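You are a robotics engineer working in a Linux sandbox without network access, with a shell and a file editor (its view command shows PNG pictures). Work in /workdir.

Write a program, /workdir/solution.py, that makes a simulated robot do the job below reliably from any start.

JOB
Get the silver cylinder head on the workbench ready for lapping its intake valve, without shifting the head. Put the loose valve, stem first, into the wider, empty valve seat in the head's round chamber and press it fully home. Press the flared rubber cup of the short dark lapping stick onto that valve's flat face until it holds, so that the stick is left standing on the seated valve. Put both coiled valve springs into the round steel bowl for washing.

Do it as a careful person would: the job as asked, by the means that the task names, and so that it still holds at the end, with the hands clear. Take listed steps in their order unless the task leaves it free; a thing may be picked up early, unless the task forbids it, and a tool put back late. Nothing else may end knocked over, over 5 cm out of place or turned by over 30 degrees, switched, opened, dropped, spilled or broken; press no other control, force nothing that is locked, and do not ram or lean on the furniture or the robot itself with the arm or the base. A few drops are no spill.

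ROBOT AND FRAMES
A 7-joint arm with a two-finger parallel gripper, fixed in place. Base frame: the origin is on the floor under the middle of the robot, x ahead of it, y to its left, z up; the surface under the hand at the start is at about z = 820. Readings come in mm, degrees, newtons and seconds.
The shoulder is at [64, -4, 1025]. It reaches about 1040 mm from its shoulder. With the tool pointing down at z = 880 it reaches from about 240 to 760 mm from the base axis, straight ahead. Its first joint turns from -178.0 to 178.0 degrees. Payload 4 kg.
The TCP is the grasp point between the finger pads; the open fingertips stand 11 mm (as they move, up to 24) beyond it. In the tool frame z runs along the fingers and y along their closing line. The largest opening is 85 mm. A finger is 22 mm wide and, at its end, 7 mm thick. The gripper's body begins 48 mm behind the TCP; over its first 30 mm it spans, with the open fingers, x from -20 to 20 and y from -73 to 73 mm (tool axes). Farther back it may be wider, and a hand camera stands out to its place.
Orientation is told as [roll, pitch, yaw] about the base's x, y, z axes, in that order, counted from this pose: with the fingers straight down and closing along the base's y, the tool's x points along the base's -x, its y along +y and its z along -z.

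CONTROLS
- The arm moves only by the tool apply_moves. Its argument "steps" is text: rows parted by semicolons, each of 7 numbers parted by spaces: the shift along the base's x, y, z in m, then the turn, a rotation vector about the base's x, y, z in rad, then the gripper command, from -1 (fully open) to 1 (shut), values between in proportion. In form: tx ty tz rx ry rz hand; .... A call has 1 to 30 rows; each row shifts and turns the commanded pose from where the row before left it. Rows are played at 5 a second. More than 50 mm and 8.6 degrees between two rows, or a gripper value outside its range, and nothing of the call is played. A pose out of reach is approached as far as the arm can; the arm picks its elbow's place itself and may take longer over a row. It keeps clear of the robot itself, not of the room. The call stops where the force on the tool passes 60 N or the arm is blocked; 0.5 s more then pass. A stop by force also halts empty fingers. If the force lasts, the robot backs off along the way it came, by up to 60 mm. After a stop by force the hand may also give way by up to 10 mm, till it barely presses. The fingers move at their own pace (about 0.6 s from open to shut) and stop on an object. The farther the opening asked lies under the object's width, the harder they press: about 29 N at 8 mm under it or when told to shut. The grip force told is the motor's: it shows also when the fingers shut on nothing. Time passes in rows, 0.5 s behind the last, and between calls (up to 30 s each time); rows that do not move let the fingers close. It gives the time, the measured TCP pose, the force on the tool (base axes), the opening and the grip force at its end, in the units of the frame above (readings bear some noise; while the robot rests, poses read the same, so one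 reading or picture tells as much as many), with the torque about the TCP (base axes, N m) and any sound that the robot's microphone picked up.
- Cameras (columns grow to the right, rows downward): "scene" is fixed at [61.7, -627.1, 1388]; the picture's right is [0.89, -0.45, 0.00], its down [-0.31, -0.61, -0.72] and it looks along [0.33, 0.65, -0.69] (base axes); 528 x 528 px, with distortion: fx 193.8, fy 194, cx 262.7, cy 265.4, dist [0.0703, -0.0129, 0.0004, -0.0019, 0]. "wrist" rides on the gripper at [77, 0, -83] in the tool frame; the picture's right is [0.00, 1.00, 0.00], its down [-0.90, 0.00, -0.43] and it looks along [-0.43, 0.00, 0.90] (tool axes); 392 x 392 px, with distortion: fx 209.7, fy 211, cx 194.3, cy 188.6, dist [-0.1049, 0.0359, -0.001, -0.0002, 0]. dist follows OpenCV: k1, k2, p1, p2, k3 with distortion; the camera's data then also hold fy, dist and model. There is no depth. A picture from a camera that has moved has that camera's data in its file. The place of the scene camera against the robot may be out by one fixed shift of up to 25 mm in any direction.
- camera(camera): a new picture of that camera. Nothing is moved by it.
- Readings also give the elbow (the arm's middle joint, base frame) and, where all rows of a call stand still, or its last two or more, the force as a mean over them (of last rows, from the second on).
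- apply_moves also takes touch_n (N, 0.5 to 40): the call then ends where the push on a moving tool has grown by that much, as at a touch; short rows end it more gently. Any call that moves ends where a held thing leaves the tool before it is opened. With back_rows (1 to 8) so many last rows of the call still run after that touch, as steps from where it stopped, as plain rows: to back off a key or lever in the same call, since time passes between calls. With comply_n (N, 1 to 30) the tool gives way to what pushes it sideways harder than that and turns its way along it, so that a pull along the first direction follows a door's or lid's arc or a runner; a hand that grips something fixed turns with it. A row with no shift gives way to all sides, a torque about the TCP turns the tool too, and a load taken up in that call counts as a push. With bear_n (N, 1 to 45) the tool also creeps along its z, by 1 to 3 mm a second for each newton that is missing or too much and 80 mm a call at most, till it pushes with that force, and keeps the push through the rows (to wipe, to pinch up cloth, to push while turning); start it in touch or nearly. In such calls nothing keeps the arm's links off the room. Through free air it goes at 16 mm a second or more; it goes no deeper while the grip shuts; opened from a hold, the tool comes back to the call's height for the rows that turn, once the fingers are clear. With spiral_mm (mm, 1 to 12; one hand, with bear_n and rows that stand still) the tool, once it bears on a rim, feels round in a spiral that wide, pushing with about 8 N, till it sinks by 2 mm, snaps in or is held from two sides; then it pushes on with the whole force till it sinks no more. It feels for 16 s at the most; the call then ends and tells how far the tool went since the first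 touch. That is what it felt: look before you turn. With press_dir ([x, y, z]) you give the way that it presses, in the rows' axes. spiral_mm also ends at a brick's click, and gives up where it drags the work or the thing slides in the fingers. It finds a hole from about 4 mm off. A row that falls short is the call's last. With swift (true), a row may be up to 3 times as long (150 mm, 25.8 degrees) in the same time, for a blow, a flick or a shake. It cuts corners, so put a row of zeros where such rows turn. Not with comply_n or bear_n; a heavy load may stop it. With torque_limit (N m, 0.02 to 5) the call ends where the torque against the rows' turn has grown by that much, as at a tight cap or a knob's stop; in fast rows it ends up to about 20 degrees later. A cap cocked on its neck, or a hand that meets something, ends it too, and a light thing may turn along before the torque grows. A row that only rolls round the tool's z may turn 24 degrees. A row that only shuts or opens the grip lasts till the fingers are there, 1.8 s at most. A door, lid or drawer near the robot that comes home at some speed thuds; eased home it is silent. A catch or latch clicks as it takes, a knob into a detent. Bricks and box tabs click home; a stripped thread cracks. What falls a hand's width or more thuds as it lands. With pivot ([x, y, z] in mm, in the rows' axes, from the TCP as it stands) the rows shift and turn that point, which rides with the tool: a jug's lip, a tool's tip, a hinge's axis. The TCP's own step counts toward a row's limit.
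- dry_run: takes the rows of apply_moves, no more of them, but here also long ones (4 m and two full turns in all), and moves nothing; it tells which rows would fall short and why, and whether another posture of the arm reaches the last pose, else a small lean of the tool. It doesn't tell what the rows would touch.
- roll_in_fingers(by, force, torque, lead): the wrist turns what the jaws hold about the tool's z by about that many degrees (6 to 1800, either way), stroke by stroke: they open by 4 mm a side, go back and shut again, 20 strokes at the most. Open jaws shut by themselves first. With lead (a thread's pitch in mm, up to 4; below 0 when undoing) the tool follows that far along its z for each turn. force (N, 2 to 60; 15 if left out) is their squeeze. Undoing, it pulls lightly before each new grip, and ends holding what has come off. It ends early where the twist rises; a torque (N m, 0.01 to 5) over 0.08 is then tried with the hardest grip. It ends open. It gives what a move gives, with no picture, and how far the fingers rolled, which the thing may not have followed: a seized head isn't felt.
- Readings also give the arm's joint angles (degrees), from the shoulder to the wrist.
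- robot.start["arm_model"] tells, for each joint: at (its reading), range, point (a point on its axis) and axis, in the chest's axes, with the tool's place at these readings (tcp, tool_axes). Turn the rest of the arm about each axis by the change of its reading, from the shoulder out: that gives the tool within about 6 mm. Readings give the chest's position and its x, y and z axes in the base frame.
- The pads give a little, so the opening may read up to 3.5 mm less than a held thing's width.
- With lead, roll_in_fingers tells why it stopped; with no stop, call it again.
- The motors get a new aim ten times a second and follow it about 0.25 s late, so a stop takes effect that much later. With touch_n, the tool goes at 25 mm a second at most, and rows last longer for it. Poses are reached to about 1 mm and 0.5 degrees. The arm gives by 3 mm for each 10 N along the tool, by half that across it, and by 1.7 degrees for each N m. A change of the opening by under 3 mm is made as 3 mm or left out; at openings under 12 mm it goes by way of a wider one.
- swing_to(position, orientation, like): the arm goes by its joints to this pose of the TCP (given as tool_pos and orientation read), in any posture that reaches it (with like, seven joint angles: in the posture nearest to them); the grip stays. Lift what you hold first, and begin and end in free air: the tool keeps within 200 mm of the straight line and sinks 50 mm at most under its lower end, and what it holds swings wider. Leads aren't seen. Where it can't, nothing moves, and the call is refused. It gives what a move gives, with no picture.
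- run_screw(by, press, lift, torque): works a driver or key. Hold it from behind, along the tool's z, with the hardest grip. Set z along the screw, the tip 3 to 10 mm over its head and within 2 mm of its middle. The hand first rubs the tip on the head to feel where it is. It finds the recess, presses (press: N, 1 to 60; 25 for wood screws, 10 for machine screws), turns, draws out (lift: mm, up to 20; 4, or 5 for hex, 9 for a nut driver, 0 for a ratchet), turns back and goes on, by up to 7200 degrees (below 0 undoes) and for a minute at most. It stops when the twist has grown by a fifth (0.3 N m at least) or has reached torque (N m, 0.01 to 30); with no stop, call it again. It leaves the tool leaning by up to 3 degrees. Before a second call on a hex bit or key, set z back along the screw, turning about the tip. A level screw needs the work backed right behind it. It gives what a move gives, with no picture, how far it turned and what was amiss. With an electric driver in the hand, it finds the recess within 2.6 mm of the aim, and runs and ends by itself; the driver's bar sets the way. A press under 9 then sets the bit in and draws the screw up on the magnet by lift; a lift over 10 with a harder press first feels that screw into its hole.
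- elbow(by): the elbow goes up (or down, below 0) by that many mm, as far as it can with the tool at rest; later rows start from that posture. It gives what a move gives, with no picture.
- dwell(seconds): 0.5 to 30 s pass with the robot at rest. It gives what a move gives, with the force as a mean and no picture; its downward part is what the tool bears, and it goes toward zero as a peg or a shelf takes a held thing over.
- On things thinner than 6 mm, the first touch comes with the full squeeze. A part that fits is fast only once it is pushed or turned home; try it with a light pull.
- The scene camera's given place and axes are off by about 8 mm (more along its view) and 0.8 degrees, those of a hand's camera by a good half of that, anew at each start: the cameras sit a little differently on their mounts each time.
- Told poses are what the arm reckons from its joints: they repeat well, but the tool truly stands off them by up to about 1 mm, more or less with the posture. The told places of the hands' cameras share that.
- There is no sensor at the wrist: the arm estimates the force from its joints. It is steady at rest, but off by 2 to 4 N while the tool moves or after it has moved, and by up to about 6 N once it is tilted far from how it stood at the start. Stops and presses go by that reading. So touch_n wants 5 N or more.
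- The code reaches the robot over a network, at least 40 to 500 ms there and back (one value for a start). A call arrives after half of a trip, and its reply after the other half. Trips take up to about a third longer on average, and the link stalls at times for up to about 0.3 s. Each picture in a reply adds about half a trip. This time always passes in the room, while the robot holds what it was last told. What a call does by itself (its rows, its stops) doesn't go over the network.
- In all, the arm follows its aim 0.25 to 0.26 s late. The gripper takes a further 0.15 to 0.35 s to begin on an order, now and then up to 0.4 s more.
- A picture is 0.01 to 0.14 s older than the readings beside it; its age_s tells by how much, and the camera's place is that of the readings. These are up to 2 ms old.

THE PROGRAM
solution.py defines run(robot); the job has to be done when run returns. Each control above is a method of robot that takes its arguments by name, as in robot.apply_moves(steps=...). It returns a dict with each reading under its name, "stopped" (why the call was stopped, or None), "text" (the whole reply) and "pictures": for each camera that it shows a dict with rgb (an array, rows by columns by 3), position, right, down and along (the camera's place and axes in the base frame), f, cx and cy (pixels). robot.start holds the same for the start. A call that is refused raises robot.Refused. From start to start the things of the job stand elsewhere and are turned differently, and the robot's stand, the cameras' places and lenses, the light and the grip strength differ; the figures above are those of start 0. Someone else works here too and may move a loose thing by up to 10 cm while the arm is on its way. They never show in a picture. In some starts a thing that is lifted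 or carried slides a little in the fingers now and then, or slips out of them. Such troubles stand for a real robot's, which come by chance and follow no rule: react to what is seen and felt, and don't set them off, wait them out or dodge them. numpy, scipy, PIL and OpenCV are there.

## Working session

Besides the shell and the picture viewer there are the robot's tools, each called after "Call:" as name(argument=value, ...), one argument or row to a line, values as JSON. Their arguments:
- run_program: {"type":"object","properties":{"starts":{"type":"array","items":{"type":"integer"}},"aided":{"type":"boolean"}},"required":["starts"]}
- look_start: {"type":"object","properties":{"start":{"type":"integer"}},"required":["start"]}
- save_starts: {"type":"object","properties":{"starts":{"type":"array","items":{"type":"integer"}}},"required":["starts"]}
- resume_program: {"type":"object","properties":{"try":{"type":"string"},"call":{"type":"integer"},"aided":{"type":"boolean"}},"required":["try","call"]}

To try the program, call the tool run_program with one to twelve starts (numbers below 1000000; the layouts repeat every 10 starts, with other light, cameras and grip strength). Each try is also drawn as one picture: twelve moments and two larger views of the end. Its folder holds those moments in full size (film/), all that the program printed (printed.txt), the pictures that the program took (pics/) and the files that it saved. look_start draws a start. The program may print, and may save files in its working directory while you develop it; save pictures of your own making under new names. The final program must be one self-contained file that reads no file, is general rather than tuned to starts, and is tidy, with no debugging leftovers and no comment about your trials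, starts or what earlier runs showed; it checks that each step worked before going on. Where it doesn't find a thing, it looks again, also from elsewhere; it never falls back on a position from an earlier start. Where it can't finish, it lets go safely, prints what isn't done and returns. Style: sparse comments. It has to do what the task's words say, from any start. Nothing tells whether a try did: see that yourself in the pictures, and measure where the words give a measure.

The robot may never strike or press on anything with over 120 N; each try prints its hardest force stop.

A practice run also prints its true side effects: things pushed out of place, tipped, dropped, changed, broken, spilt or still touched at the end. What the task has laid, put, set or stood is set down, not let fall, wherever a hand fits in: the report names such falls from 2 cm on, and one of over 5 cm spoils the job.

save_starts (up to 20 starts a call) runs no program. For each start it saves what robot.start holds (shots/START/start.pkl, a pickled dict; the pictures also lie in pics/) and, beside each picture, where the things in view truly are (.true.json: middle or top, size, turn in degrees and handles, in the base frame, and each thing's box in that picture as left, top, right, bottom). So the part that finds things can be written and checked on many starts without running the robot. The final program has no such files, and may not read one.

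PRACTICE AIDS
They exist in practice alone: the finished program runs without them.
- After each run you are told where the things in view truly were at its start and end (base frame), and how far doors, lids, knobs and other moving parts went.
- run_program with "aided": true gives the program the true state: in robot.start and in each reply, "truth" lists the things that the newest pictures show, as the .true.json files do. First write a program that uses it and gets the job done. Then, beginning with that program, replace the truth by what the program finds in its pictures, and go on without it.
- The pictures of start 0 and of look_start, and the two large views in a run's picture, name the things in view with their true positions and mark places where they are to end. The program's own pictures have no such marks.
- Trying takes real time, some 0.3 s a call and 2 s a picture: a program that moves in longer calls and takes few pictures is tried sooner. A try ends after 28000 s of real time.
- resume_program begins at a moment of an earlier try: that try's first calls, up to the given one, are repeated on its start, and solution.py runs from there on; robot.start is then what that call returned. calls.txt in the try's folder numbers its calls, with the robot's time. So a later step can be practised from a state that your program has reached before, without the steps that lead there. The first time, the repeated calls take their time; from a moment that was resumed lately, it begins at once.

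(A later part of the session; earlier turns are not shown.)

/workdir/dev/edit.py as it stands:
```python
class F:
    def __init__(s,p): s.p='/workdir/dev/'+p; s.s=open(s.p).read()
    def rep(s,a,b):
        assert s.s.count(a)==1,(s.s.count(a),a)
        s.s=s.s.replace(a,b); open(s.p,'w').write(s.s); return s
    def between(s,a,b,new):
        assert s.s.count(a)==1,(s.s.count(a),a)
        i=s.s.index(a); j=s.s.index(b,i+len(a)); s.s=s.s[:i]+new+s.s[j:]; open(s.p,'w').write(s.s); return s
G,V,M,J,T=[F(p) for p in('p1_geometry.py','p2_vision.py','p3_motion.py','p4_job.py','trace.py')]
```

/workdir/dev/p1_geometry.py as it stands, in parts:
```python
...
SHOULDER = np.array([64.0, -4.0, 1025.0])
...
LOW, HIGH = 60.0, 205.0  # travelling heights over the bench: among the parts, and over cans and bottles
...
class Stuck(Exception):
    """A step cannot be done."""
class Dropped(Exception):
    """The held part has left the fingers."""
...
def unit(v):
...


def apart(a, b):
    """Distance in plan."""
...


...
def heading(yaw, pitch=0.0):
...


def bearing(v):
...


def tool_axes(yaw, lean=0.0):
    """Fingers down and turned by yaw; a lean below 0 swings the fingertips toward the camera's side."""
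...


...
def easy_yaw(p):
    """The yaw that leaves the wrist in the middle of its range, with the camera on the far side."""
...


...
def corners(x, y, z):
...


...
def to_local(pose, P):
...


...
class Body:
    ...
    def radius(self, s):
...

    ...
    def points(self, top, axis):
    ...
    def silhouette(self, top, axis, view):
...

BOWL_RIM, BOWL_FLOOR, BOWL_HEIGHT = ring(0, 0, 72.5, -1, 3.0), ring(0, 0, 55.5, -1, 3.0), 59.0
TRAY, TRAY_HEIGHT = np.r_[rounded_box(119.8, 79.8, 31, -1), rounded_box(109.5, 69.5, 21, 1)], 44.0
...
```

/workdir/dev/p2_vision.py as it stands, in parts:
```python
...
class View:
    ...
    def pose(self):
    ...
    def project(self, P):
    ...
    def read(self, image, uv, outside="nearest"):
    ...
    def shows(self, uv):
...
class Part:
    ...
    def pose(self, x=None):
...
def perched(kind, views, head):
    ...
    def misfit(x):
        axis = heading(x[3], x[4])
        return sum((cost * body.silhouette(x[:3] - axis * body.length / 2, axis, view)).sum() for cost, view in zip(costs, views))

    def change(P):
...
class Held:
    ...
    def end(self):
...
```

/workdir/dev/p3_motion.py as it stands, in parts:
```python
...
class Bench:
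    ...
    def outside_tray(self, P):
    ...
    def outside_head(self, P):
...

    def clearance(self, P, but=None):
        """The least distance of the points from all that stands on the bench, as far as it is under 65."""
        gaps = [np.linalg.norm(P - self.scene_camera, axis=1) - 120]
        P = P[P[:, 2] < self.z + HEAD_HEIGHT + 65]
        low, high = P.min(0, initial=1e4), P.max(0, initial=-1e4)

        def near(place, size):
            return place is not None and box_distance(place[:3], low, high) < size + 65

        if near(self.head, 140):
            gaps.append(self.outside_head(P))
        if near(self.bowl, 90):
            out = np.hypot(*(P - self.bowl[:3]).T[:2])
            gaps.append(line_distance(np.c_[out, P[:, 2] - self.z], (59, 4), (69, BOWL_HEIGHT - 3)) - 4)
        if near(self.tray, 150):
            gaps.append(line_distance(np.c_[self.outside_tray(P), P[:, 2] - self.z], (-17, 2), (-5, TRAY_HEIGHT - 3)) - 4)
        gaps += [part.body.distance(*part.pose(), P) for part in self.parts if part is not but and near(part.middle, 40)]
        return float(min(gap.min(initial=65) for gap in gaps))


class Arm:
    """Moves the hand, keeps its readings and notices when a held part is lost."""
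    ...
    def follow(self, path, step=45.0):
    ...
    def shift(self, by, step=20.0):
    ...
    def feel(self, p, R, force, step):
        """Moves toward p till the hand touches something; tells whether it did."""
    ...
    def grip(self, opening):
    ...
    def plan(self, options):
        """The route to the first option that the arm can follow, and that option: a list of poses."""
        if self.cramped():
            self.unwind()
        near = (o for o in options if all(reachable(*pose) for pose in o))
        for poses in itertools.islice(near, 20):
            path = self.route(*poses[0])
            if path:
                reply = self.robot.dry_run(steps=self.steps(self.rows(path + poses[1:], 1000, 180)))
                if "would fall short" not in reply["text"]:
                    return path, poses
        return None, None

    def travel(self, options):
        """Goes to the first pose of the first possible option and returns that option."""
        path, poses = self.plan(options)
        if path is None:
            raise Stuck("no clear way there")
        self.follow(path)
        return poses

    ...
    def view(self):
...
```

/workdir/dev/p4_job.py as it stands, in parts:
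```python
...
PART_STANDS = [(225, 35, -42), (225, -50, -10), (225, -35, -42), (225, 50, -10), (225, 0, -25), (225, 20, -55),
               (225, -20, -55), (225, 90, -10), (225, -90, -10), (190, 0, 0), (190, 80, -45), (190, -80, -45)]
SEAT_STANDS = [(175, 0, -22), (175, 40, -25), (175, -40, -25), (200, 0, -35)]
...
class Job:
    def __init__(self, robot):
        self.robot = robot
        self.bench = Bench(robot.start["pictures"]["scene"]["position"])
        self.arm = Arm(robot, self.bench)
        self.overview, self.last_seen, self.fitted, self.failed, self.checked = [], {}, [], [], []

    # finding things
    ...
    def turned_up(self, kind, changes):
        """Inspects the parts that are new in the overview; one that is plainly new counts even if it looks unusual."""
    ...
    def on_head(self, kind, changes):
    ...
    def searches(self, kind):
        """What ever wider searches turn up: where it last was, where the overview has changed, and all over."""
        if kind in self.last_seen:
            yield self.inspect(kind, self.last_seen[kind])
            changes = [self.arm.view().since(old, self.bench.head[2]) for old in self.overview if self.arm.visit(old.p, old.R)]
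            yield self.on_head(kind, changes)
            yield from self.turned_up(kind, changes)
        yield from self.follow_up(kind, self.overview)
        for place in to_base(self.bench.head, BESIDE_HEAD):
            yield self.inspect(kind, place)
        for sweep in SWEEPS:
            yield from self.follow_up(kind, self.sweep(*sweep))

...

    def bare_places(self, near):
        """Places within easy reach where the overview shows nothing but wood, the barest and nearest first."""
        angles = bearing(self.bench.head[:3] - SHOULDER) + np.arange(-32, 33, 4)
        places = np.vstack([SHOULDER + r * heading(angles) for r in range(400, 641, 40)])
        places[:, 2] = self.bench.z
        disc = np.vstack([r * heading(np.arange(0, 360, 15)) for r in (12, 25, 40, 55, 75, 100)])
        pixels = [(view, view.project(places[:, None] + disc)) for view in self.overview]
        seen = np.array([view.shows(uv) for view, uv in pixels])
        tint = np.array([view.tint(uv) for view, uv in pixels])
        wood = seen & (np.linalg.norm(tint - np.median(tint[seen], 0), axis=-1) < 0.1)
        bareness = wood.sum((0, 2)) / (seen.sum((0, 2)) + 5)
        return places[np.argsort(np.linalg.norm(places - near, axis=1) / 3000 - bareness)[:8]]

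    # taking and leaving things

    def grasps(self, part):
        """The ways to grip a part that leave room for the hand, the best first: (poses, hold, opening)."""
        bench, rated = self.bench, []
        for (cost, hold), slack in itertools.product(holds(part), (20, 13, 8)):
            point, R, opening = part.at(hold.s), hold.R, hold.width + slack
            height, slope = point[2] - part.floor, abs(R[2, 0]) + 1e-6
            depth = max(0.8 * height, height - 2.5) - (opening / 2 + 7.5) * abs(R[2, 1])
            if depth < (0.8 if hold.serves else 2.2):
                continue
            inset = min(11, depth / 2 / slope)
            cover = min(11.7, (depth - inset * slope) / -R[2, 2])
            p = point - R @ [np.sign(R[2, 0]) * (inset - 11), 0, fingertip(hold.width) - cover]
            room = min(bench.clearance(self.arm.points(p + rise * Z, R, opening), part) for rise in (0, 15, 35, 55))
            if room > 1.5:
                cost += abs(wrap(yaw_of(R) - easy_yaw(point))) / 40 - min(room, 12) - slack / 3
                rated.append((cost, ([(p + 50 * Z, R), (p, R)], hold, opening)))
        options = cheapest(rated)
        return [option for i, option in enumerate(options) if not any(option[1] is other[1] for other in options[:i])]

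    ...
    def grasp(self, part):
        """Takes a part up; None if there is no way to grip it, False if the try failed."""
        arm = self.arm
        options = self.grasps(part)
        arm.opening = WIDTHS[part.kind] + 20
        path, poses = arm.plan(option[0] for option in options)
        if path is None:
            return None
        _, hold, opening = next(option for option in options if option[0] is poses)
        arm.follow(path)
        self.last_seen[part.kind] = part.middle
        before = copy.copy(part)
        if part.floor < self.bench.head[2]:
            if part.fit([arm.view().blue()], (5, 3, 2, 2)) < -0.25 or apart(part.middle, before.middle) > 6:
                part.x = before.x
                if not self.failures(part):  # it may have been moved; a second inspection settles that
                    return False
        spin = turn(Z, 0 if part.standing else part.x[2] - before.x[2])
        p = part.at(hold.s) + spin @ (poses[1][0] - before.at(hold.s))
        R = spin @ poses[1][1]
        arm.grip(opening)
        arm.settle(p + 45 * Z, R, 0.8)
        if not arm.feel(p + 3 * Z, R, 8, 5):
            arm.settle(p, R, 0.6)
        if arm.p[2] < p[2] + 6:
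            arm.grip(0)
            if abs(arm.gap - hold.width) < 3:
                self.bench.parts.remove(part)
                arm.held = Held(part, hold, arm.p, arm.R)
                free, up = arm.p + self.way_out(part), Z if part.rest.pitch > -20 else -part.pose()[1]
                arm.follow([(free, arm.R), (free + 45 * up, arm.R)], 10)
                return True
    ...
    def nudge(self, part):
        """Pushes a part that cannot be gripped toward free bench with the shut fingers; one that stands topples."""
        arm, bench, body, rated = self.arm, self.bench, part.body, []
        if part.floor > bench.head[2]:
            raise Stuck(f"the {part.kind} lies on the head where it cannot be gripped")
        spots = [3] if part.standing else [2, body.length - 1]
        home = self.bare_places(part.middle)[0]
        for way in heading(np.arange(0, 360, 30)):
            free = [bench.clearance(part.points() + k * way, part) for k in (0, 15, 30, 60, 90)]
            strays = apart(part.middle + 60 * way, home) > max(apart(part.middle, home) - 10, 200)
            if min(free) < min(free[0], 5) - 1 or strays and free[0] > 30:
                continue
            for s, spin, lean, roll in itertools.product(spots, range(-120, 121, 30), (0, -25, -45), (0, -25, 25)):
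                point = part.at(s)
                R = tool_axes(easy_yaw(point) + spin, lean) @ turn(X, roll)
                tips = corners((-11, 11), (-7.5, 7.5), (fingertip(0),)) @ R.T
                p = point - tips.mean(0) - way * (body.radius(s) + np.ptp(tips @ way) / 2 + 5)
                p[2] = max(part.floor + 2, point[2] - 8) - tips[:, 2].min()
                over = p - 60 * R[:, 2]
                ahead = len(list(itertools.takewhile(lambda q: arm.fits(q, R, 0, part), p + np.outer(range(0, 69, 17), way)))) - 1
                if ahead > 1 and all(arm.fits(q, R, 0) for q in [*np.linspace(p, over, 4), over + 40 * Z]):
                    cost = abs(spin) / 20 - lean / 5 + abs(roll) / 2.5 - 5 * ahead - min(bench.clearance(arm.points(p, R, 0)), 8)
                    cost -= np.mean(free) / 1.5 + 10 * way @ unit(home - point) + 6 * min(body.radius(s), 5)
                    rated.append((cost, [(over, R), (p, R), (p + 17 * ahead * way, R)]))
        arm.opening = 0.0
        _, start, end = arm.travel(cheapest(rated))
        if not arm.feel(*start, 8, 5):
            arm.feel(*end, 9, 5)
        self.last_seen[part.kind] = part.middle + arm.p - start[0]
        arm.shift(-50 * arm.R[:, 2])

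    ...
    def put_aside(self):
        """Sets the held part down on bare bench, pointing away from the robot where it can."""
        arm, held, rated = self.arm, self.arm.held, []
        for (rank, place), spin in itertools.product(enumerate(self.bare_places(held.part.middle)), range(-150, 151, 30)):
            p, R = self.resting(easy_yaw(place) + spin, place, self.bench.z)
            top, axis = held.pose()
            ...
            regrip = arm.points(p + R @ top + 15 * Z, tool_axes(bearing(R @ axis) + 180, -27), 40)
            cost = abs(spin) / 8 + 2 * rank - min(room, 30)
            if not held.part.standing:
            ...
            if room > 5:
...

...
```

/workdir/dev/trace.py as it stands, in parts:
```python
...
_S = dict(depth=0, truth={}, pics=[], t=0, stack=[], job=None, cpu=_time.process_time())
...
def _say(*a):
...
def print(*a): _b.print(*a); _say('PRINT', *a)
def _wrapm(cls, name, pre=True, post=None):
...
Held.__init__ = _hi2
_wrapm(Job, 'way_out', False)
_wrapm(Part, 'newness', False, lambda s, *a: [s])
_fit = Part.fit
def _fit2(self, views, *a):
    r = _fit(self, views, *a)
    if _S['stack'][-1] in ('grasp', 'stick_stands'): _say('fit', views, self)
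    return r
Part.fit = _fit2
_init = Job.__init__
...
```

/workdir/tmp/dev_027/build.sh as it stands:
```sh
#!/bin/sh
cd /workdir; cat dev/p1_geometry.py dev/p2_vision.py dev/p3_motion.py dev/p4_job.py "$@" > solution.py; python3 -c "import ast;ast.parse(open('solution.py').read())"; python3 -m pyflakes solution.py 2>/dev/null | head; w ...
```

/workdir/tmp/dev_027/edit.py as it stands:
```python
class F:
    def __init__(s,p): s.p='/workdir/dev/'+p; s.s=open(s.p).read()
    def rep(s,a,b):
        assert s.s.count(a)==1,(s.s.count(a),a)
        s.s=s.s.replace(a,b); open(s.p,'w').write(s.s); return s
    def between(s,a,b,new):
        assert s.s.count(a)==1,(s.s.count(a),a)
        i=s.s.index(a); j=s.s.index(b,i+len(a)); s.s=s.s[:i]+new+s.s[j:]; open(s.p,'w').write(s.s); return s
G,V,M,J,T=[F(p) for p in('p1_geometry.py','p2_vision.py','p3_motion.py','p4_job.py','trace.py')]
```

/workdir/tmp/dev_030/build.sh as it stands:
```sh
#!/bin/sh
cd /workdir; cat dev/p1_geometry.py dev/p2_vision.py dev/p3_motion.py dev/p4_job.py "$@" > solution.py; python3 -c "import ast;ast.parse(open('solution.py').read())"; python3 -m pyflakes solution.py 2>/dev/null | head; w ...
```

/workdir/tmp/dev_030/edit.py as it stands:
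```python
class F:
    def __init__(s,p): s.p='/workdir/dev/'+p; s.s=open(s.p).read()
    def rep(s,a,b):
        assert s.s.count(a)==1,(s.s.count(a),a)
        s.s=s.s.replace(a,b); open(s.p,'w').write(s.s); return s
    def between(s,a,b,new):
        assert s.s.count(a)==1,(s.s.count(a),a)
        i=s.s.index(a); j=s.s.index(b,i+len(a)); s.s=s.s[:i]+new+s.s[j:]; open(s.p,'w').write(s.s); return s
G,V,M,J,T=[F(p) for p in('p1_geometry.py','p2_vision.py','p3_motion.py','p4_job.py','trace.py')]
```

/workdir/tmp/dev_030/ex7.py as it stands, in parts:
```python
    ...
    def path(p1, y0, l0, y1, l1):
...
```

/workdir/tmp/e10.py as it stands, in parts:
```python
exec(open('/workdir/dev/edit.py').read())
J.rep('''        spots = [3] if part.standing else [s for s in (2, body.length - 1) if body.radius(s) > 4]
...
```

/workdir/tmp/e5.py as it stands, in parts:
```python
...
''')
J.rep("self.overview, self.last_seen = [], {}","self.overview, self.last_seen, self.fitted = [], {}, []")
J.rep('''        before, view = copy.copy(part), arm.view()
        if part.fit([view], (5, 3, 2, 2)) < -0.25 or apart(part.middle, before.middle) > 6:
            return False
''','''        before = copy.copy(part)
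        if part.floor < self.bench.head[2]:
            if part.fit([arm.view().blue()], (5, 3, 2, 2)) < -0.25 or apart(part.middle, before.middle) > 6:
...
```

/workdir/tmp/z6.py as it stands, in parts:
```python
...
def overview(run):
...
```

View /workdir/tmp/a.png

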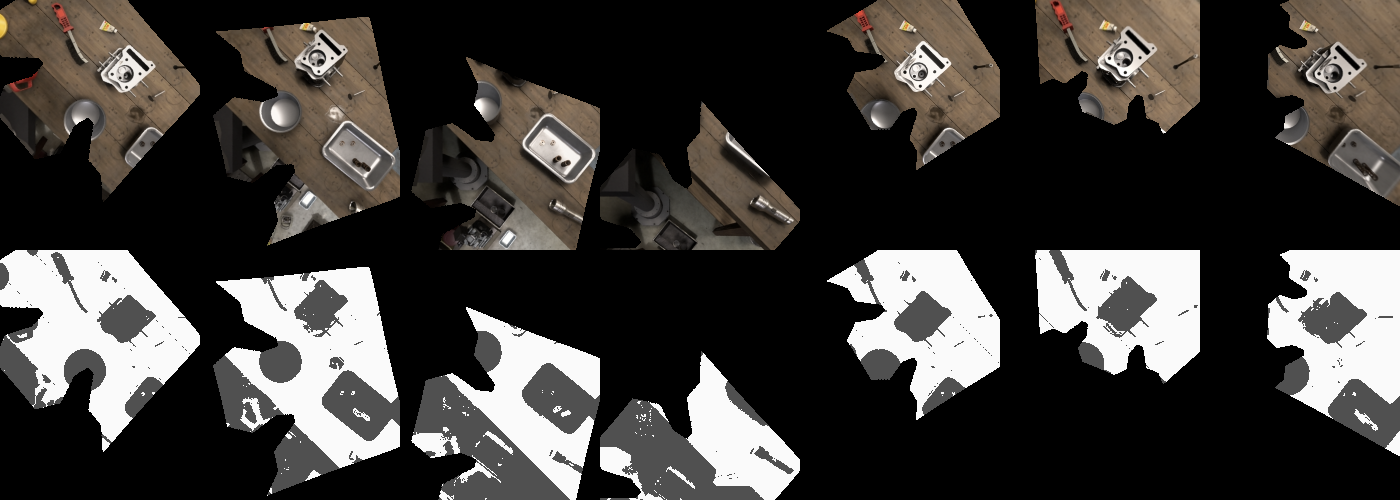

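```bash
cd /workdir; cat > tmp/e11.py <<'E'
exec(open('/workdir/dev/edit.py').read())
J.rep('''        bareness = wood.sum((0, 2)) / (seen.sum((0, 2)) + 5)
''','''        bareness = (wood.sum(0) / (seen.sum(0) + 0.7)).mean(1)
''')
J.rep('''for r in (12, 25, 40, 55, 75, 100)])''','''for r in (12, 24, 36, 50, 70, 95, 125)])''')
J.rep('''(190, 0, 0), (190, 80, -45), (190, -80, -45)]''','''(220, 0, 0), (220, 80, -45), (220, -80, -45)]''')
J.rep('''        self.overview, self.last_seen, self.fitted, self.failed, self.checked = [], {}, [], [], []
''','''        self.overview, self.last_seen = [], {}
        self.fitted = []  # points of the parts that are in place on the head
        self.checked = []  # possible parts that have been inspected
        self.failed = []  # places where the part being fetched was not got hold of
        self.blocked = []  # tool poses that did not lead to a grip
''')
J.rep('''            yield self.on_head(kind, changes)
            yield from self.turned_up(kind, changes)
''','''            yield from self.turned_up(kind, changes)
            yield self.on_head(kind, changes)
''')
J.rep('''                rated.append((cost, ([(p + 50 * Z, R), (p, R)], hold, opening)))''','''                cost += 25 * sum(apart(p, q) < 30 and np.trace(R @ S.T) > 2.4 for q, S in self.blocked)
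                rated.append((cost, ([(p + 50 * Z, R), (p, R)], hold, opening)))''')
J.rep('''        arm.follow(path)
        self.last_seen[part.kind] = part.middle
''','''        self.last_seen[part.kind] = part.middle
        if not arm.take_route(path):
            self.blocked.append(poses[1])
            return False
''')
J.rep('''            arm.grip(opening)
        arm.shift(50 * Z)
''','''            arm.grip(opening)
        self.blocked.append((p, R))
        arm.shift(50 * Z)
''')
J.rep('''spots = [3] if part.standing else [2, body.length - 1]''','''spots = [3, 28, body.length - 16] if part.standing else [2, body.length - 1]''')
J.rep('''                    cost -= np.mean(free) / 1.5 + 10 * way @ unit(home - point) + 6 * min(body.radius(s), 5)
''','''                    cost -= np.mean(free) / 1.5 + 10 * way @ unit(home - point)
                    cost += s / 2 if part.standing else 20 * (body.radius(s) < 4)
''')
M.rep('''    def travel(self, options):''','''    def take_route(self, path):
        """Follows a route, feeling its way down where things may stand; tells whether it got to the end."""
        self.follow(path[:-1])
        p, R = path[-1]
        blocked = p[2] < min(self.p[2], self.bench.z + HIGH) - 35 and self.feel(p, R, 12, 15)
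        self.follow([path[-2 if blocked else -1]])
        return not blocked

    def travel(self, options):''')
M.rep('''        if path is None:
            raise Stuck("no clear way there")
        self.follow(path)
''','''        if path is None or not self.take_route(path):
            raise Stuck("no clear way there")
''')
M.rep('''        if path:
            self.follow(path)
        return bool(path)
''','''        return bool(path) and self.take_route(path)
''')
V.rep('''        return sum((cost * body.silhouette(x[:3] - axis * body.length / 2, axis, view)).sum() for cost, view in zip(costs, views))
''','''        top = x[:3] - axis * body.length / 2
        sunk = depth_in_head(to_local(head, body.points(top, axis))).max()
        return 25 * sunk + sum((cost * body.silhouette(top, axis, view)).sum() for cost, view in zip(costs, views))
''')
G.rep('''BOWL_RIM, BOWL_FLOOR''','''
def depth_in_head(q):
    """How deep points of the head's frame lie in the metal under its top face, between chamber and chain slot."""
    x, y, z = q.T
    return np.maximum(np.min([-z, np.hypot(x + 3.7, y - 0.3) - 27, 47 - x, x + 40, 40 - np.abs(y)], 0), 0)


BOWL_RIM, BOWL_FLOOR''')
E
python3 tmp/e11.py; cat > tmp/z7.py <<'E'
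exec(open('/workdir/tmp/z6.py').read().split("if __name")[0])
for run in '031_start213 031_start211 031_start212 031_start219 031_start220 031_start224 031_start216 029_start175 029_start177 029_start178'.split():
    job,Vs=overview(run); h=job.bench.head
    print(run,h.round(),[job.bare_places(np.r_[h[:2]+d,828.])[:,:2].round().astype(int).tolist() for d in([-150,100],)])
E
python3 tmp/z7.py
```

```text
031_start213 [564. 309. 901.  45.] [[[359, 375], [385, 353], [409, 330], [433, 469], [457, 501], [380, 302], [358, 323], [384, 406]]]
031_start211 [533. 278. 910.  45.] [[[392, 225], [375, 248], [407, 202], [416, 431], [431, 520], [420, 178], [469, 168], [408, 488]]]
031_start212 [533. 278. 910.  45.] [[[416, 431], [391, 400], [431, 520], [408, 488], [467, 494], [418, 376], [441, 462], [364, 318]]]
031_start219 [533. 278. 910.  45.] [[[416, 431], [469, 168], [480, 139], [391, 400], [431, 520], [407, 202], [420, 178], [489, 110]]]
031_start220 [ 520. -223.  912.   -0.] [[[664, -21], [663, 21], [584, -19], [372, -319], [624, -20], [400, -347], [701, -67], [624, 19]]]
031_start224 [ 527. -179.  911.   -0.] [[[663, 30], [659, 72], [703, 32], [620, 67], [543, 23], [704, -12], [699, 77], [583, 26]]]
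031_start216 [ 523. -183.  912.    0.] [[[660, 66], [620, 61], [663, 24], [703, 26], [543, 18], [704, -19], [701, -63], [583, 20]]]
029_start175 [ 523. -180.  915.    0.] [[[663, 27], [620, 64], [703, 29], [660, 69], [704, -15], [543, 21], [583, 23], [699, 74]]]
029_start177 [ 528. -226.  913.    0.] [[[664, -21], [663, 21], [584, -18], [701, -66], [542, -51], [624, 20], [624, -19], [704, -22]]]
029_start178 [ 525. -178.  916.   -0.] [[[663, 30], [703, 33], [704, -12], [659, 72], [543, 24], [664, -11], [623, 28], [544, -10]]]
```

```bash
cd /workdir; cat > tmp/e12.py <<'E'
exec(open('/workdir/dev/edit.py').read())
J.between('''    def bare_places(self, near):''','''    # taking and leaving things''','''    def bare_places(self, near):
        """Places within easy reach that the overview shows as bare wood, well away from unknown things; the best first."""
        bench = self.bench
        cells = corners(range(80, 880, 5), range(-760, 760, 5), (bench.z,))
        pixels = [(view, view.project(cells)) for view in self.overview]
        seen = np.array([view.shows(uv) for view, uv in pixels])
        tint = np.array([view.tint(uv) for view, uv in pixels])
        usual = np.median(tint[seen & (bench.outside_head(cells) < 200)], 0)
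        wood = (seen & (np.linalg.norm(tint - usual, axis=-1) < 0.1)).any(0)
        bare, safe = (5 * ndimage.distance_transform_edt(free.reshape(160, -1)).ravel()
                      for free in (wood, wood | bench.beside_known(cells)))
        merit = 1.5 * np.minimum(bare, 70) + np.minimum(safe, 130) - np.linalg.norm(cells - near, axis=1) / 15
        easy = (cells[:, :2] % 40 == 0).all(1) & (np.abs(np.hypot(*(cells - SHOULDER).T[:2]) - 520) < 125)
        return cells[easy][np.argsort(-merit[easy])[:8]]

''')
M.rep('''    def clearance(self, P, but=None):''','''    def beside_known(self, P):
        """Which points of the bench lie under or beside the head, the bowl or the tray."""
        beside = self.outside_head(P) < 40
        if self.bowl is not None:
            beside |= np.hypot(*(P - self.bowl[:3]).T[:2]) < 100
        if self.tray is not None:
            beside |= self.outside_tray(P) < 25
        return beside

    def clearance(self, P, but=None):''')
E
python3 tmp/e12.py; cat > tmp/z7.py <<'E'
exec(open('/workdir/tmp/z6.py').read().split("if __name")[0])
import ast
ims=[]
for run in '031_start213 031_start211 031_start212 031_start219 031_start220 031_start224 031_start216 029_start175 029_start177 029_start178'.split():
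    job,Vs=overview(run); job.bench.head=np.array(list(Vs.values())[14].e['head']); h=job.bench.head; job.bench.z=h[2]-90
    xs,ys=np.meshgrid(np.arange(100,900,3.),np.arange(h[1]+450,h[1]-450,-3.)); P=np.stack([xs,ys,0*xs+820],-1); im=np.zeros(P.shape)
    for v in job.overview[::-1]:
        uv=v.project(P); s=v.shows(uv); im[s]=np.stack([v.read(v.rgb[...,k],uv) for k in(2,1,0)],-1)[s]
    im=np.ascontiguousarray(im.astype(np.uint8))
    for d,col in(([-150,100],(0,255,0)),([150,0],(255,255,0))):
        for i,p in enumerate(job.bare_places(np.r_[h[:2]+d,828.])):
            cv2.circle(im,(int((p[0]-100)/3),int((h[1]+450-p[1])/3)),(6 if i==0 else 3)+(d[0]>0),col,1)
    ims.append(im)
cv2.imwrite('/workdir/tmp/a.png',np.vstack([np.hstack(ims[:5]),np.hstack(ims[5:])]))
E
python3 tmp/z7.py
```

```text
(no output)
```

View /workdir/tmp/a.png

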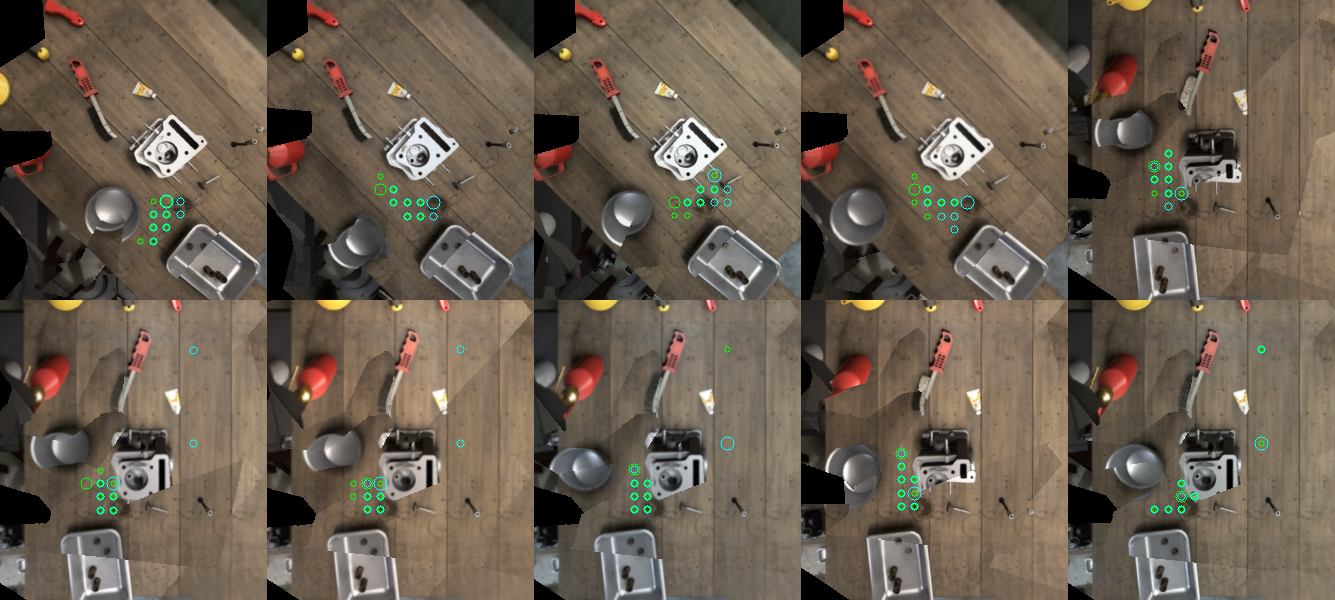

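```bash
cd /workdir; cat > tmp/e13.py <<'E'
exec(open('/workdir/dev/edit.py').read())
J.rep('''np.linalg.norm(cells - near, axis=1) / 15''','''np.linalg.norm(2 * cells - near - bench.head[:3], axis=1) / 20''')
J.rep('''[np.argsort(-merit[easy])[:8]]''','''[np.argsort(-merit[easy])[:16]]''')
J.rep('''cost = abs(spin) / 8 + 2 * rank - min(room, 30)''','''cost = abs(spin) / 8 + rank - min(room, 30)''')
T.rep('''_wrapm(Job, 'way_out', False)
''','''_wrapm(Job, 'way_out', False)
_tr = Arm.take_route
def _tr2(self, path):
    ok = _tr(self, path)
    if not ok: _say('!! BLOCKED', path[-1][0], path[-1][1])
    return ok
Arm.take_route = _tr2
''')
E
python3 tmp/e13.py; cat > dev/near.py <<'E'


# ======== development: parts left beside the head on purpose, to practise the recovery
_S['limit'] = 130
_lu = Job.line_up
def _lu2(self, spot):
    arm, b = self.arm, self.bench
    if 'rng' not in _S: _S['rng'] = np.random.default_rng(int(self.robot.start['pictures']['wrist']['rgb'].astype(np.int64).sum()) + 1); _S['todo'] = dict(valve=1, stick=1)
    kind, rng = arm.held.part.kind, _S['rng']
    if not _S['todo'].get(kind): return _lu(self, spot)
    _S['todo'][kind] -= 1
    opts = []
    while len(opts) < 12:
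        a = bearing(arm.held.part.middle - b.head[:3]) + rng.normal(0, 45)
        c = b.head[:3] + heading(a) * rng.uniform(70, 150); c[2] = b.z + 10
        if not 15 < b.outside_head(c[None])[0] < 45: continue
        R = tool_axes(easy_yaw(c) + rng.uniform(-100, 100), rng.uniform(-45, 0)); top, axis = arm.held.pose()
        for h in range(5, 80, 10):
            p = c - R @ (top + 33 * axis); p[2] += b.z + h - arm.points(p, R)[:, 2].min()
            if all(b.clearance(arm.points(p + k * Z, R, g)) > 6 for k in (0, 20, 40, 60) for g in (None, 40)): opts.append([(p, R)]); break
    arm.travel(opts); arm.held = None; arm.grip(40); _say('FORCED DROP', kind, arm.p); arm.shift(80 * Z)
    raise Dropped(kind)
Job.line_up = _lu2
Job.wash_springs = lambda self: True
E
dev/build.sh dev/trace.py dev/near.py
```

```text
1606 solution.py
```

Call:
run_program(
  starts=[230,231,232,233,234,235,237,239,243,241],
  aided=true,
)

```text
start 230: the program ran to its end; ended at 531 s after 295 calls; force stops 0; side effects: none; picture: runs/032_start230/film.png
truly, at the start (base frame, mm): intake valve middle [571.0, -403.0, 827.0], turned 105.0 degrees; valve spring middle [390.0, -620.0, 840.0], turned 90.0 degrees; steel wash bowl middle [309.0, -171.0, 850.0], turned -26.0 degrees; valve spring middle [378.0, -585.0, 840.0], turned 130.0 degrees; oil can middle [280.0, 50.0, 913.0], turned -110.0 degrees; wire brush middle [492.0, 9.0, 828.0], turned 70.0 degrees; exhaust valve middle [523.0, -217.0, 867.0], turned -180.0 degrees; funnel middle [300.0, 260.0, 882.0], turned 90.0 degrees; cylinder head middle [534.0, -235.0, 865.0], turned -180.0 degrees; valve paste tube middle [620.0, -80.0, 829.0], turned 115.0 degrees; tube cap middle [628.0, -109.0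, 830.0], turned 115.0 degrees
truly, at the end (base frame, mm): intake valve middle [523.0, -243.0, 867.0], turned 11.0 degrees; valve spring middle [390.0, -620.0, 840.0], turned 90.0 degrees; steel wash bowl middle [309.0, -171.0, 850.0], turned -26.0 degrees; valve spring middle [378.0, -585.0, 840.0], turned 130.0 degrees; lapping stick middle [523.0, -243.0, 935.0], turned -14.0 degrees; exhaust valve middle [523.0, -217.0, 867.0], turned 180.0 degrees; cylinder head middle [534.0, -235.0, 865.0], turned -180.0 degrees; valve paste tube middle [620.0, -80.0, 829.0], turned 115.0 degrees; wire brush middle [492.0, 9.0, 828.0], turned 70.0 degrees; oil can middle [280.0, 50.0, 913.0], turned -110.0 degrees; spring retainer middle [390.0, -500.0, 826.0], turned 90.0 degrees; spring retainer middle [420.0, -530.0, 826.0], turned 90.0 degrees; steel valve tray middle [400.0, -560.0, 842.0], turned 96.0 degrees
truly, parts that move: left workbench drawer slides from 0 (shut) to 320 (open) mm: 0 at the start, 0 to 0 on the way, 0 at the end
seat_valve: the valve slipped out of the fingers
seat_valve: the valve slipped out of the fingers
stand_stick: the stick slipped out of the fingers
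All done.
cpu 52 pics 43 elbow 1191.9 roll 136.0

start 231: the program ran to its end; ended at 656 s after 351 calls; force stops 0; side effects: none; picture: runs/032_start231/film.png
truly, at the start (base frame, mm): valve spring middle [714.0, -92.0, 840.0], turned 135.0 degrees; steel wash bowl middle [393.0, 21.0, 850.0], turned 74.0 degrees; valve spring middle [681.0, -76.0, 840.0], turned 175.0 degrees; spring retainer middle [629.0, -7.0, 826.0], turned 135.0 degrees
truly, at the end (base frame, mm): intake valve middle [542.0, 268.0, 867.0], turned 77.0 degrees; valve spring middle [714.0, -92.0, 840.0], turned 135.0 degrees; steel wash bowl middle [393.0, 21.0, 850.0], turned 74.0 degrees; valve spring middle [681.0, -76.0, 840.0], turned 175.0 degrees; lapping stick middle [542.0, 268.0, 935.0], turned -164.0 degrees; exhaust valve middle [524.0, 287.0, 867.0], turned -135.0 degrees; cylinder head middle [544.0, 282.0, 865.0], turned -135.0 degrees; tube cap middle [521.0, 437.0, 830.0], turned 160.0 degrees; valve paste tube middle [495.0, 452.0, 829.0], turned 160.0 degrees; wire brush middle [341.0, 424.0, 828.0], turned 115.0 degrees; oil can middle [163.0, 304.0, 913.0], turned -65.0 degrees; spring retainer middle [629.0, -7.0, 826.0], turned 135.0 degrees; spring retainer middle [672.0, -7.0, 826.0], turned 135.0 degrees; steel valve tray middle [679.0, -42.0, 842.0], turned 141.0 degrees
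truly, parts that move: left workbench drawer slides from 0 (shut) to 320 (open) mm: 0 at the start, 0 to 0 on the way, 0 at the end
seat_valve: the valve slipped out of the fingers
stand_stick: the stick slipped out of the fingers
All done.
cpu 56 pics 47 elbow 1131.1 roll 133.5

start 232: the program ran to its end; ended at 1019 s after 578 calls; force stops 0; side effects: bench lapping stick tipped; picture: runs/032_start232/film.png
truly, at the start (base frame, mm): intake valve middle [688.0, 190.0, 827.0], turned 150.0 degrees; valve spring middle [714.0, -92.0, 840.0], turned 135.0 degrees; steel wash bowl middle [395.0, 109.0, 850.0], turned -70.0 degrees; valve spring middle [681.0, -76.0, 840.0], turned 175.0 degrees; spring retainer middle [629.0, -7.0, 826.0], turned 135.0 degrees
truly, at the end (base frame, mm): intake valve middle [542.0, 268.0, 867.0], turned -104.0 degrees; valve spring middle [714.0, -92.0, 840.0], turned 135.0 degrees; steel wash bowl middle [395.0, 109.0, 850.0], turned -70.0 degrees; valve spring middle [681.0, -76.0, 840.0], turned 175.0 degrees; exhaust valve middle [524.0, 287.0, 867.0], turned -135.0 degrees; cylinder head middle [544.0, 282.0, 865.0], turned -135.0 degrees; lapping stick middle [581.0, 366.0, 827.0], turned 64.0 degrees; tube cap middle [521.0, 437.0, 830.0], turned 160.0 degrees; valve paste tube middle [495.0, 452.0, 829.0], turned 160.0 degrees; wire brush middle [341.0, 424.0, 828.0], turned 115.0 degrees; oil can middle [163.0, 304.0, 913.0], turned -65.0 degrees; spring retainer middle [629.0, -7.0, 826.0], turned 135.0 degrees; spring retainer middle [672.0, -7.0, 826.0], turned 135.0 degrees
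seat_valve: the valve slipped out of the fingers
stand_stick: the stick slipped out of the fingers
stand_stick: no clear way there
stand_stick: no clear way there
stand_stick: the stick is not to be found
stand_stick: no clear way there
Not done: standing the stick on the valve
cpu 182 pics 119 elbow 1110.9 roll 156.8

start 233: the program ran to its end; ended at 1093 s after 554 calls; force stops 0; side effects: none; picture: runs/032_start233/film.png
truly, at the start (base frame, mm): intake valve middle [724.0, 225.0, 827.0], turned 150.0 degrees; valve spring middle [750.0, -57.0, 840.0], turned 135.0 degrees; steel wash bowl middle [441.0, 149.0, 850.0], turned -130.0 degrees; valve spring middle [716.0, -40.0, 840.0], turned 175.0 degrees; exhaust valve middle [559.0, 322.0, 867.0], turned -135.0 degrees; cylinder head middle [579.0, 317.0, 865.0], turned -135.0 degrees; oil can middle [198.0, 340.0, 913.0], turned -65.0 degrees; wire brush middle [377.0, 460.0, 828.0], turned 115.0 degrees; tube cap middle [556.0, 473.0, 830.0], turned 160.0 degrees; valve paste tube middle [531.0, 488.0, 829.0], turned 160.0 degrees
truly, at the end (base frame, mm): intake valve middle [642.0, 287.0, 828.0], turned -173.0 degrees; valve spring middle [750.0, -57.0, 840.0], turned 135.0 degrees; steel wash bowl middle [441.0, 149.0, 850.0], turned -130.0 degrees; valve spring middle [716.0, -40.0, 840.0], turned 175.0 degrees
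seat_valve: the valve slipped out of the fingers
seat_valve: the valve is not to be found
seat_valve: the valve is not to be found
GAVE UP (picture limit)
cpu 171 pics 131 elbow 1179.0 roll 158.7

start 234: the program ran to its end; ended at 403 s after 232 calls; force stops 0; side effects: none; picture: runs/032_start234/film.png
truly, at the start (base frame, mm): intake valve middle [571.0, -353.0, 827.0], turned 105.0 degrees; valve spring middle [390.0, -570.0, 840.0], turned 90.0 degrees; steel wash bowl middle [318.0, -165.0, 850.0], turned 111.0 degrees; valve spring middle [378.0, -535.0, 840.0], turned 130.0 degrees; spring retainer middle [390.0, -450.0, 826.0], turned 90.0 degrees; exhaust valve middle [523.0, -167.0, 867.0], turned -180.0 degrees; spring retainer middle [420.0, -480.0, 826.0], turned 90.0 degrees; cylinder head middle [534.0, -185.0, 865.0], turned -180.0 degrees; steel valve tray middle [400.0, -510.0, 842.0], turned 96.0 degrees; lapping stick middle [700.0, -330.0, 853.0], turned 90.0 degrees
truly, at the end (base frame, mm): intake valve middle [523.0, -193.0, 867.0], turned 72.0 degrees; valve spring middle [390.0, -570.0, 840.0], turned 90.0 degrees; steel wash bowl middle [318.0, -165.0, 850.0], turned 111.0 degrees; valve spring middle [378.0, -535.0, 840.0], turned 130.0 degrees; lapping stick middle [523.0, -193.0, 935.0], turned 134.0 degrees; exhaust valve middle [523.0, -167.0, 867.0], turned -180.0 degrees; cylinder head middle [534.0, -185.0, 865.0], turned -180.0 degrees; tube cap middle [628.0, -59.0, 830.0], turned 115.0 degrees; valve paste tube middle [620.0, -30.0, 829.0], turned 115.0 degrees; wire brush middle [492.0, 59.0, 828.0], turned 70.0 degrees; oil can middle [280.0, 100.0, 913.0], turned -110.0 degrees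; spring retainer middle [390.0, -450.0, 826.0], turned 90.0 degrees; spring retainer middle [420.0, -480.0, 826.0], turned 90.0 degrees; steel valve tray middle [400.0, -510.0, 842.0], turned 96.0 degrees
truly, parts that move: left workbench drawer slides from 0 (shut) to 320 (open) mm: 0 at the start, 0 to 0 on the way, 0 at the end
seat_valve: the valve slipped out of the fingers
stand_stick: the stick slipped out of the fingers
All done.
cpu 42 pics 34 elbow 1245.9 roll 160.1

start 235: the program ran to its end; ended at 1133 s after 651 calls; force stops 0; side effects: bench lapping stick tipped; picture: runs/032_start235/film.png
truly, at the start (base frame, mm): intake valve middle [571.0, -353.0, 827.0], turned 105.0 degrees; valve spring middle [390.0, -570.0, 840.0], turned 90.0 degrees; steel wash bowl middle [279.0, -233.0, 850.0], turned -128.0 degrees; valve spring middle [378.0, -535.0, 840.0], turned 130.0 degrees; exhaust valve middle [523.0, -167.0, 867.0], turned -180.0 degrees; cylinder head middle [534.0, -185.0, 865.0], turned -180.0 degrees; spring retainer middle [390.0, -450.0, 826.0], turned 90.0 degrees; spring retainer middle [420.0, -480.0, 826.0], turned 90.0 degrees; steel valve tray middle [400.0, -510.0, 842.0], turned 96.0 degrees; lapping stick middle [700.0, -330.0, 853.0], turned 90.0 degrees; oil can middle [280.0, 100.0, 913.0], turned -110.0 degrees
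truly, at the end (base frame, mm): valve spring middle [390.0, -570.0, 840.0], turned 90.0 degrees; steel wash bowl middle [272.0, -233.0, 850.0], turned -123.0 degrees; valve spring middle [378.0, -535.0, 840.0], turned 130.0 degrees; funnel middle [300.0, 310.0, 882.0], turned 90.0 degrees; rubber mallet middle [460.0, 400.0, 849.0], turned 100.0 degrees; paint brush middle [600.0, 330.0, 827.0], turned 110.0 degrees; oil can middle [280.0, 100.0, 913.0], turned -110.0 degrees; wire brush middle [492.0, 59.0, 828.0], turned 70.0 degrees; contact cleaner can middle [530.0, 550.0, 1403.0], turned 20.0 degrees; coolant bottle middle [350.0, 550.0, 1433.0], turned 2.0 degrees; bottle cap middle [800.0, 450.0, 1019.0], turned 90.0 degrees
truly, parts that move: left workbench drawer slides from 0 (shut) to 320 (open) mm: 0 at the start, 0 to 0 on the way, 0 at the end
seat_valve: the valve slipped out of the fingers
seat_valve: the valve slipped out of the fingers
stand_stick: the stick slipped out of the fingers
stand_stick: the stick is not to be found
stand_stick: the stick is not to be found
GAVE UP (picture limit)
cpu 178 pics 131 elbow 1065.9 roll 174.2

start 237: the program ran to its end; ended at 956 s after 543 calls; force stops 0; side effects: none; picture: runs/032_start237/film.png
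truly, at the start (base frame, mm): intake valve middle [571.0, -403.0, 827.0], turned 105.0 degrees; valve spring middle [390.0, -620.0, 840.0], turned 90.0 degrees; steel wash bowl middle [284.0, -297.0, 850.0], turned 35.0 degrees; valve spring middle [378.0, -585.0, 840.0], turned 130.0 degrees; oil can middle [280.0, 50.0, 913.0], turned -110.0 degrees; wire brush middle [492.0, 9.0, 828.0], turned 70.0 degrees; exhaust valve middle [523.0, -217.0, 867.0], turned -180.0 degrees; cylinder head middle [534.0, -235.0, 865.0], turned -180.0 degrees; valve paste tube middle [620.0, -80.0, 829.0], turned 115.0 degrees; funnel middle [300.0, 260.0, 882.0], turned 90.0 degrees
truly, at the end (base frame, mm): intake valve middle [523.0, -243.0, 868.0], turned 136.0 degrees; valve spring middle [390.0, -620.0, 840.0], turned 90.0 degrees; steel wash bowl middle [282.0, -297.0, 850.0], turned 35.0 degrees; valve spring middle [378.0, -585.0, 840.0], turned 130.0 degrees; lapping stick middle [523.0, -243.0, 935.0], turned 175.0 degrees; exhaust valve middle [523.0, -217.0, 867.0], turned -180.0 degrees; cylinder head middle [534.0, -235.0, 865.0], turned -180.0 degrees; tube cap middle [628.0, -109.0, 830.0], turned 115.0 degrees; valve paste tube middle [620.0, -80.0, 829.0], turned 115.0 degrees; wire brush middle [492.0, 9.0, 828.0], turned 70.0 degrees; oil can middle [280.0, 50.0, 913.0], turned -110.0 degrees; spring retainer middle [390.0, -500.0, 826.0], turned 90.0 degrees; spring retainer middle [420.0, -530.0, 826.0], turned 90.0 degrees; steel valve tray middle [400.0, -560.0, 842.0], turned 96.0 degrees
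seat_valve: the valve slipped out of the fingers
seat_valve: the valve is not to be found
seat_valve: the valve slipped out of the fingers
stand_stick: the stick slipped out of the fingers
All done.
cpu 128 pics 100 elbow 1135.0 roll 166.8

start 239: the program ran to its end; ended at 522 s after 259 calls; force stops 0; side effects: none; picture: runs/032_start239/film.png
truly, at the start (base frame, mm): intake valve middle [688.0, 190.0, 827.0], turned 150.0 degrees; intake valve guide top [542.0, 268.0, 834.0], turned -135.0 degrees; valve spring middle [714.0, -92.0, 840.0], turned 135.0 degrees; steel wash bowl middle [298.0, 114.0, 850.0], turned -72.0 degrees; valve spring middle [681.0, -76.0, 840.0], turned 175.0 degrees
truly, at the end (base frame, mm): intake valve middle [542.0, 268.0, 867.0], turned 82.0 degrees; valve spring middle [714.0, -92.0, 840.0], turned 135.0 degrees; steel wash bowl middle [297.0, 114.0, 850.0], turned -72.0 degrees; valve spring middle [681.0, -76.0, 840.0], turned 175.0 degrees; lapping stick middle [542.0, 268.0, 935.0], turned -103.0 degrees; exhaust valve middle [524.0, 287.0, 867.0], turned -135.0 degrees; cylinder head middle [544.0, 282.0, 865.0], turned -135.0 degrees; tube cap middle [521.0, 437.0, 830.0], turned 160.0 degrees; valve paste tube middle [495.0, 452.0, 829.0], turned 160.0 degrees; wire brush middle [341.0, 424.0, 828.0], turned 115.0 degrees; oil can middle [163.0, 304.0, 913.0], turned -65.0 degrees; spring retainer middle [629.0, -7.0, 826.0], turned 135.0 degrees; spring retainer middle [672.0, -7.0, 826.0], turned 135.0 degrees; steel valve tray middle [679.0, -42.0, 842.0], turned 141.0 degrees
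seat_valve: the valve slipped out of the fingers
stand_stick: the stick slipped out of the fingers
All done.
cpu 42 pics 36 elbow 1073.9 roll 166.1

start 243: the program ran to its end; ended at 946 s after 551 calls; force stops 0; side effects: none; picture: runs/032_start243/film.png
truly, at the start (base frame, mm): intake valve middle [724.0, 225.0, 827.0], turned 150.0 degrees; valve spring middle [750.0, -57.0, 840.0], turned 135.0 degrees; steel wash bowl middle [441.0, 149.0, 850.0], turned -130.0 degrees; valve spring middle [716.0, -40.0, 840.0], turned 175.0 degrees; oil can middle [198.0, 340.0, 913.0], turned -65.0 degrees; exhaust valve middle [559.0, 322.0, 867.0], turned -135.0 degrees; cylinder head middle [579.0, 317.0, 865.0], turned -135.0 degrees
truly, at the end (base frame, mm): intake valve middle [512.0, 202.0, 853.0], turned -113.0 degrees; valve spring middle [750.0, -57.0, 840.0], turned 135.0 degrees; steel wash bowl middle [440.0, 149.0, 850.0], turned -130.0 degrees; valve spring middle [716.0, -40.0, 840.0], turned 175.0 degrees; exhaust valve middle [559.0, 322.0, 867.0], turned -135.0 degrees; cylinder head middle [579.0, 317.0, 865.0], turned -135.0 degrees; spring retainer middle [665.0, 28.0, 826.0], turned 135.0 degrees; spring retainer middle [707.0, 28.0, 826.0], turned 135.0 degrees; tube cap middle [556.0, 473.0, 830.0], turned 160.0 degrees; oil can middle [198.0, 340.0, 913.0], turned -65.0 degrees; steel valve tray middle [714.0, -7.0, 842.0], turned 141.0 degrees; valve paste tube middle [531.0, 488.0, 829.0], turned 160.0 degrees; wire brush middle [377.0, 460.0, 828.0], turned 115.0 degrees; lapping stick middle [799.0, 332.0, 853.0], turned 135.0 degrees
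seat_valve: the valve slipped out of the fingers
seat_valve: the valve is not to be found
seat_valve: the valve is not to be found
seat_valve: the valve is not to be found
GAVE UP (picture limit)
cpu 169 pics 131 elbow 1191.1 roll 157.7

start 241: the program ran to its end; ended at 508 s after 316 calls; force stops 0; side effects: none; picture: runs/032_start241/film.png
truly, at the start (base frame, mm): intake valve middle [688.0, 190.0, 827.0], turned 150.0 degrees; valve spring middle [714.0, -92.0, 840.0], turned 135.0 degrees; steel wash bowl middle [393.0, 21.0, 850.0], turned 74.0 degrees; valve spring middle [681.0, -76.0, 840.0], turned 175.0 degrees; exhaust valve middle [524.0, 287.0, 867.0], turned -135.0 degrees; oil can middle [163.0, 304.0, 913.0], turned -65.0 degrees; cylinder head middle [544.0, 282.0, 865.0], turned -135.0 degrees; wire brush middle [341.0, 424.0, 828.0], turned 115.0 degrees; valve paste tube middle [495.0, 452.0, 829.0], turned 160.0 degrees; tube cap middle [521.0, 437.0, 830.0], turned 160.0 degrees
truly, at the end (base frame, mm): intake valve middle [542.0, 268.0, 867.0], turned 170.0 degrees; valve spring middle [714.0, -92.0, 840.0], turned 135.0 degrees; steel wash bowl middle [393.0, 21.0, 850.0], turned 74.0 degrees; valve spring middle [681.0, -76.0, 840.0], turned 175.0 degrees; lapping stick middle [542.0, 268.0, 935.0], turned -107.0 degrees; exhaust valve middle [524.0, 287.0, 867.0], turned -135.0 degrees; cylinder head middle [544.0, 282.0, 865.0], turned -135.0 degrees; tube cap middle [521.0, 437.0, 830.0], turned 160.0 degrees; valve paste tube middle [495.0, 452.0, 829.0], turned 160.0 degrees; wire brush middle [341.0, 424.0, 828.0], turned 115.0 degrees; oil can middle [163.0, 304.0, 913.0], turned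 -65.0 degrees; spring retainer middle [629.0, -7.0, 826.0], turned 135.0 degrees; spring retainer middle [672.0, -7.0, 826.0], turned 135.0 degrees; steel valve tray middle [679.0, -42.0, 842.0], turned 141.0 degrees
seat_valve: the valve slipped out of the fingers
seat_valve: the valve slipped out of the fingers
seat_valve: the valve slipped out of the fingers
stand_stick: the stick slipped out of the fingers
All done.
cpu 54 pics 48 elbow 1183.9 roll 137.9
```

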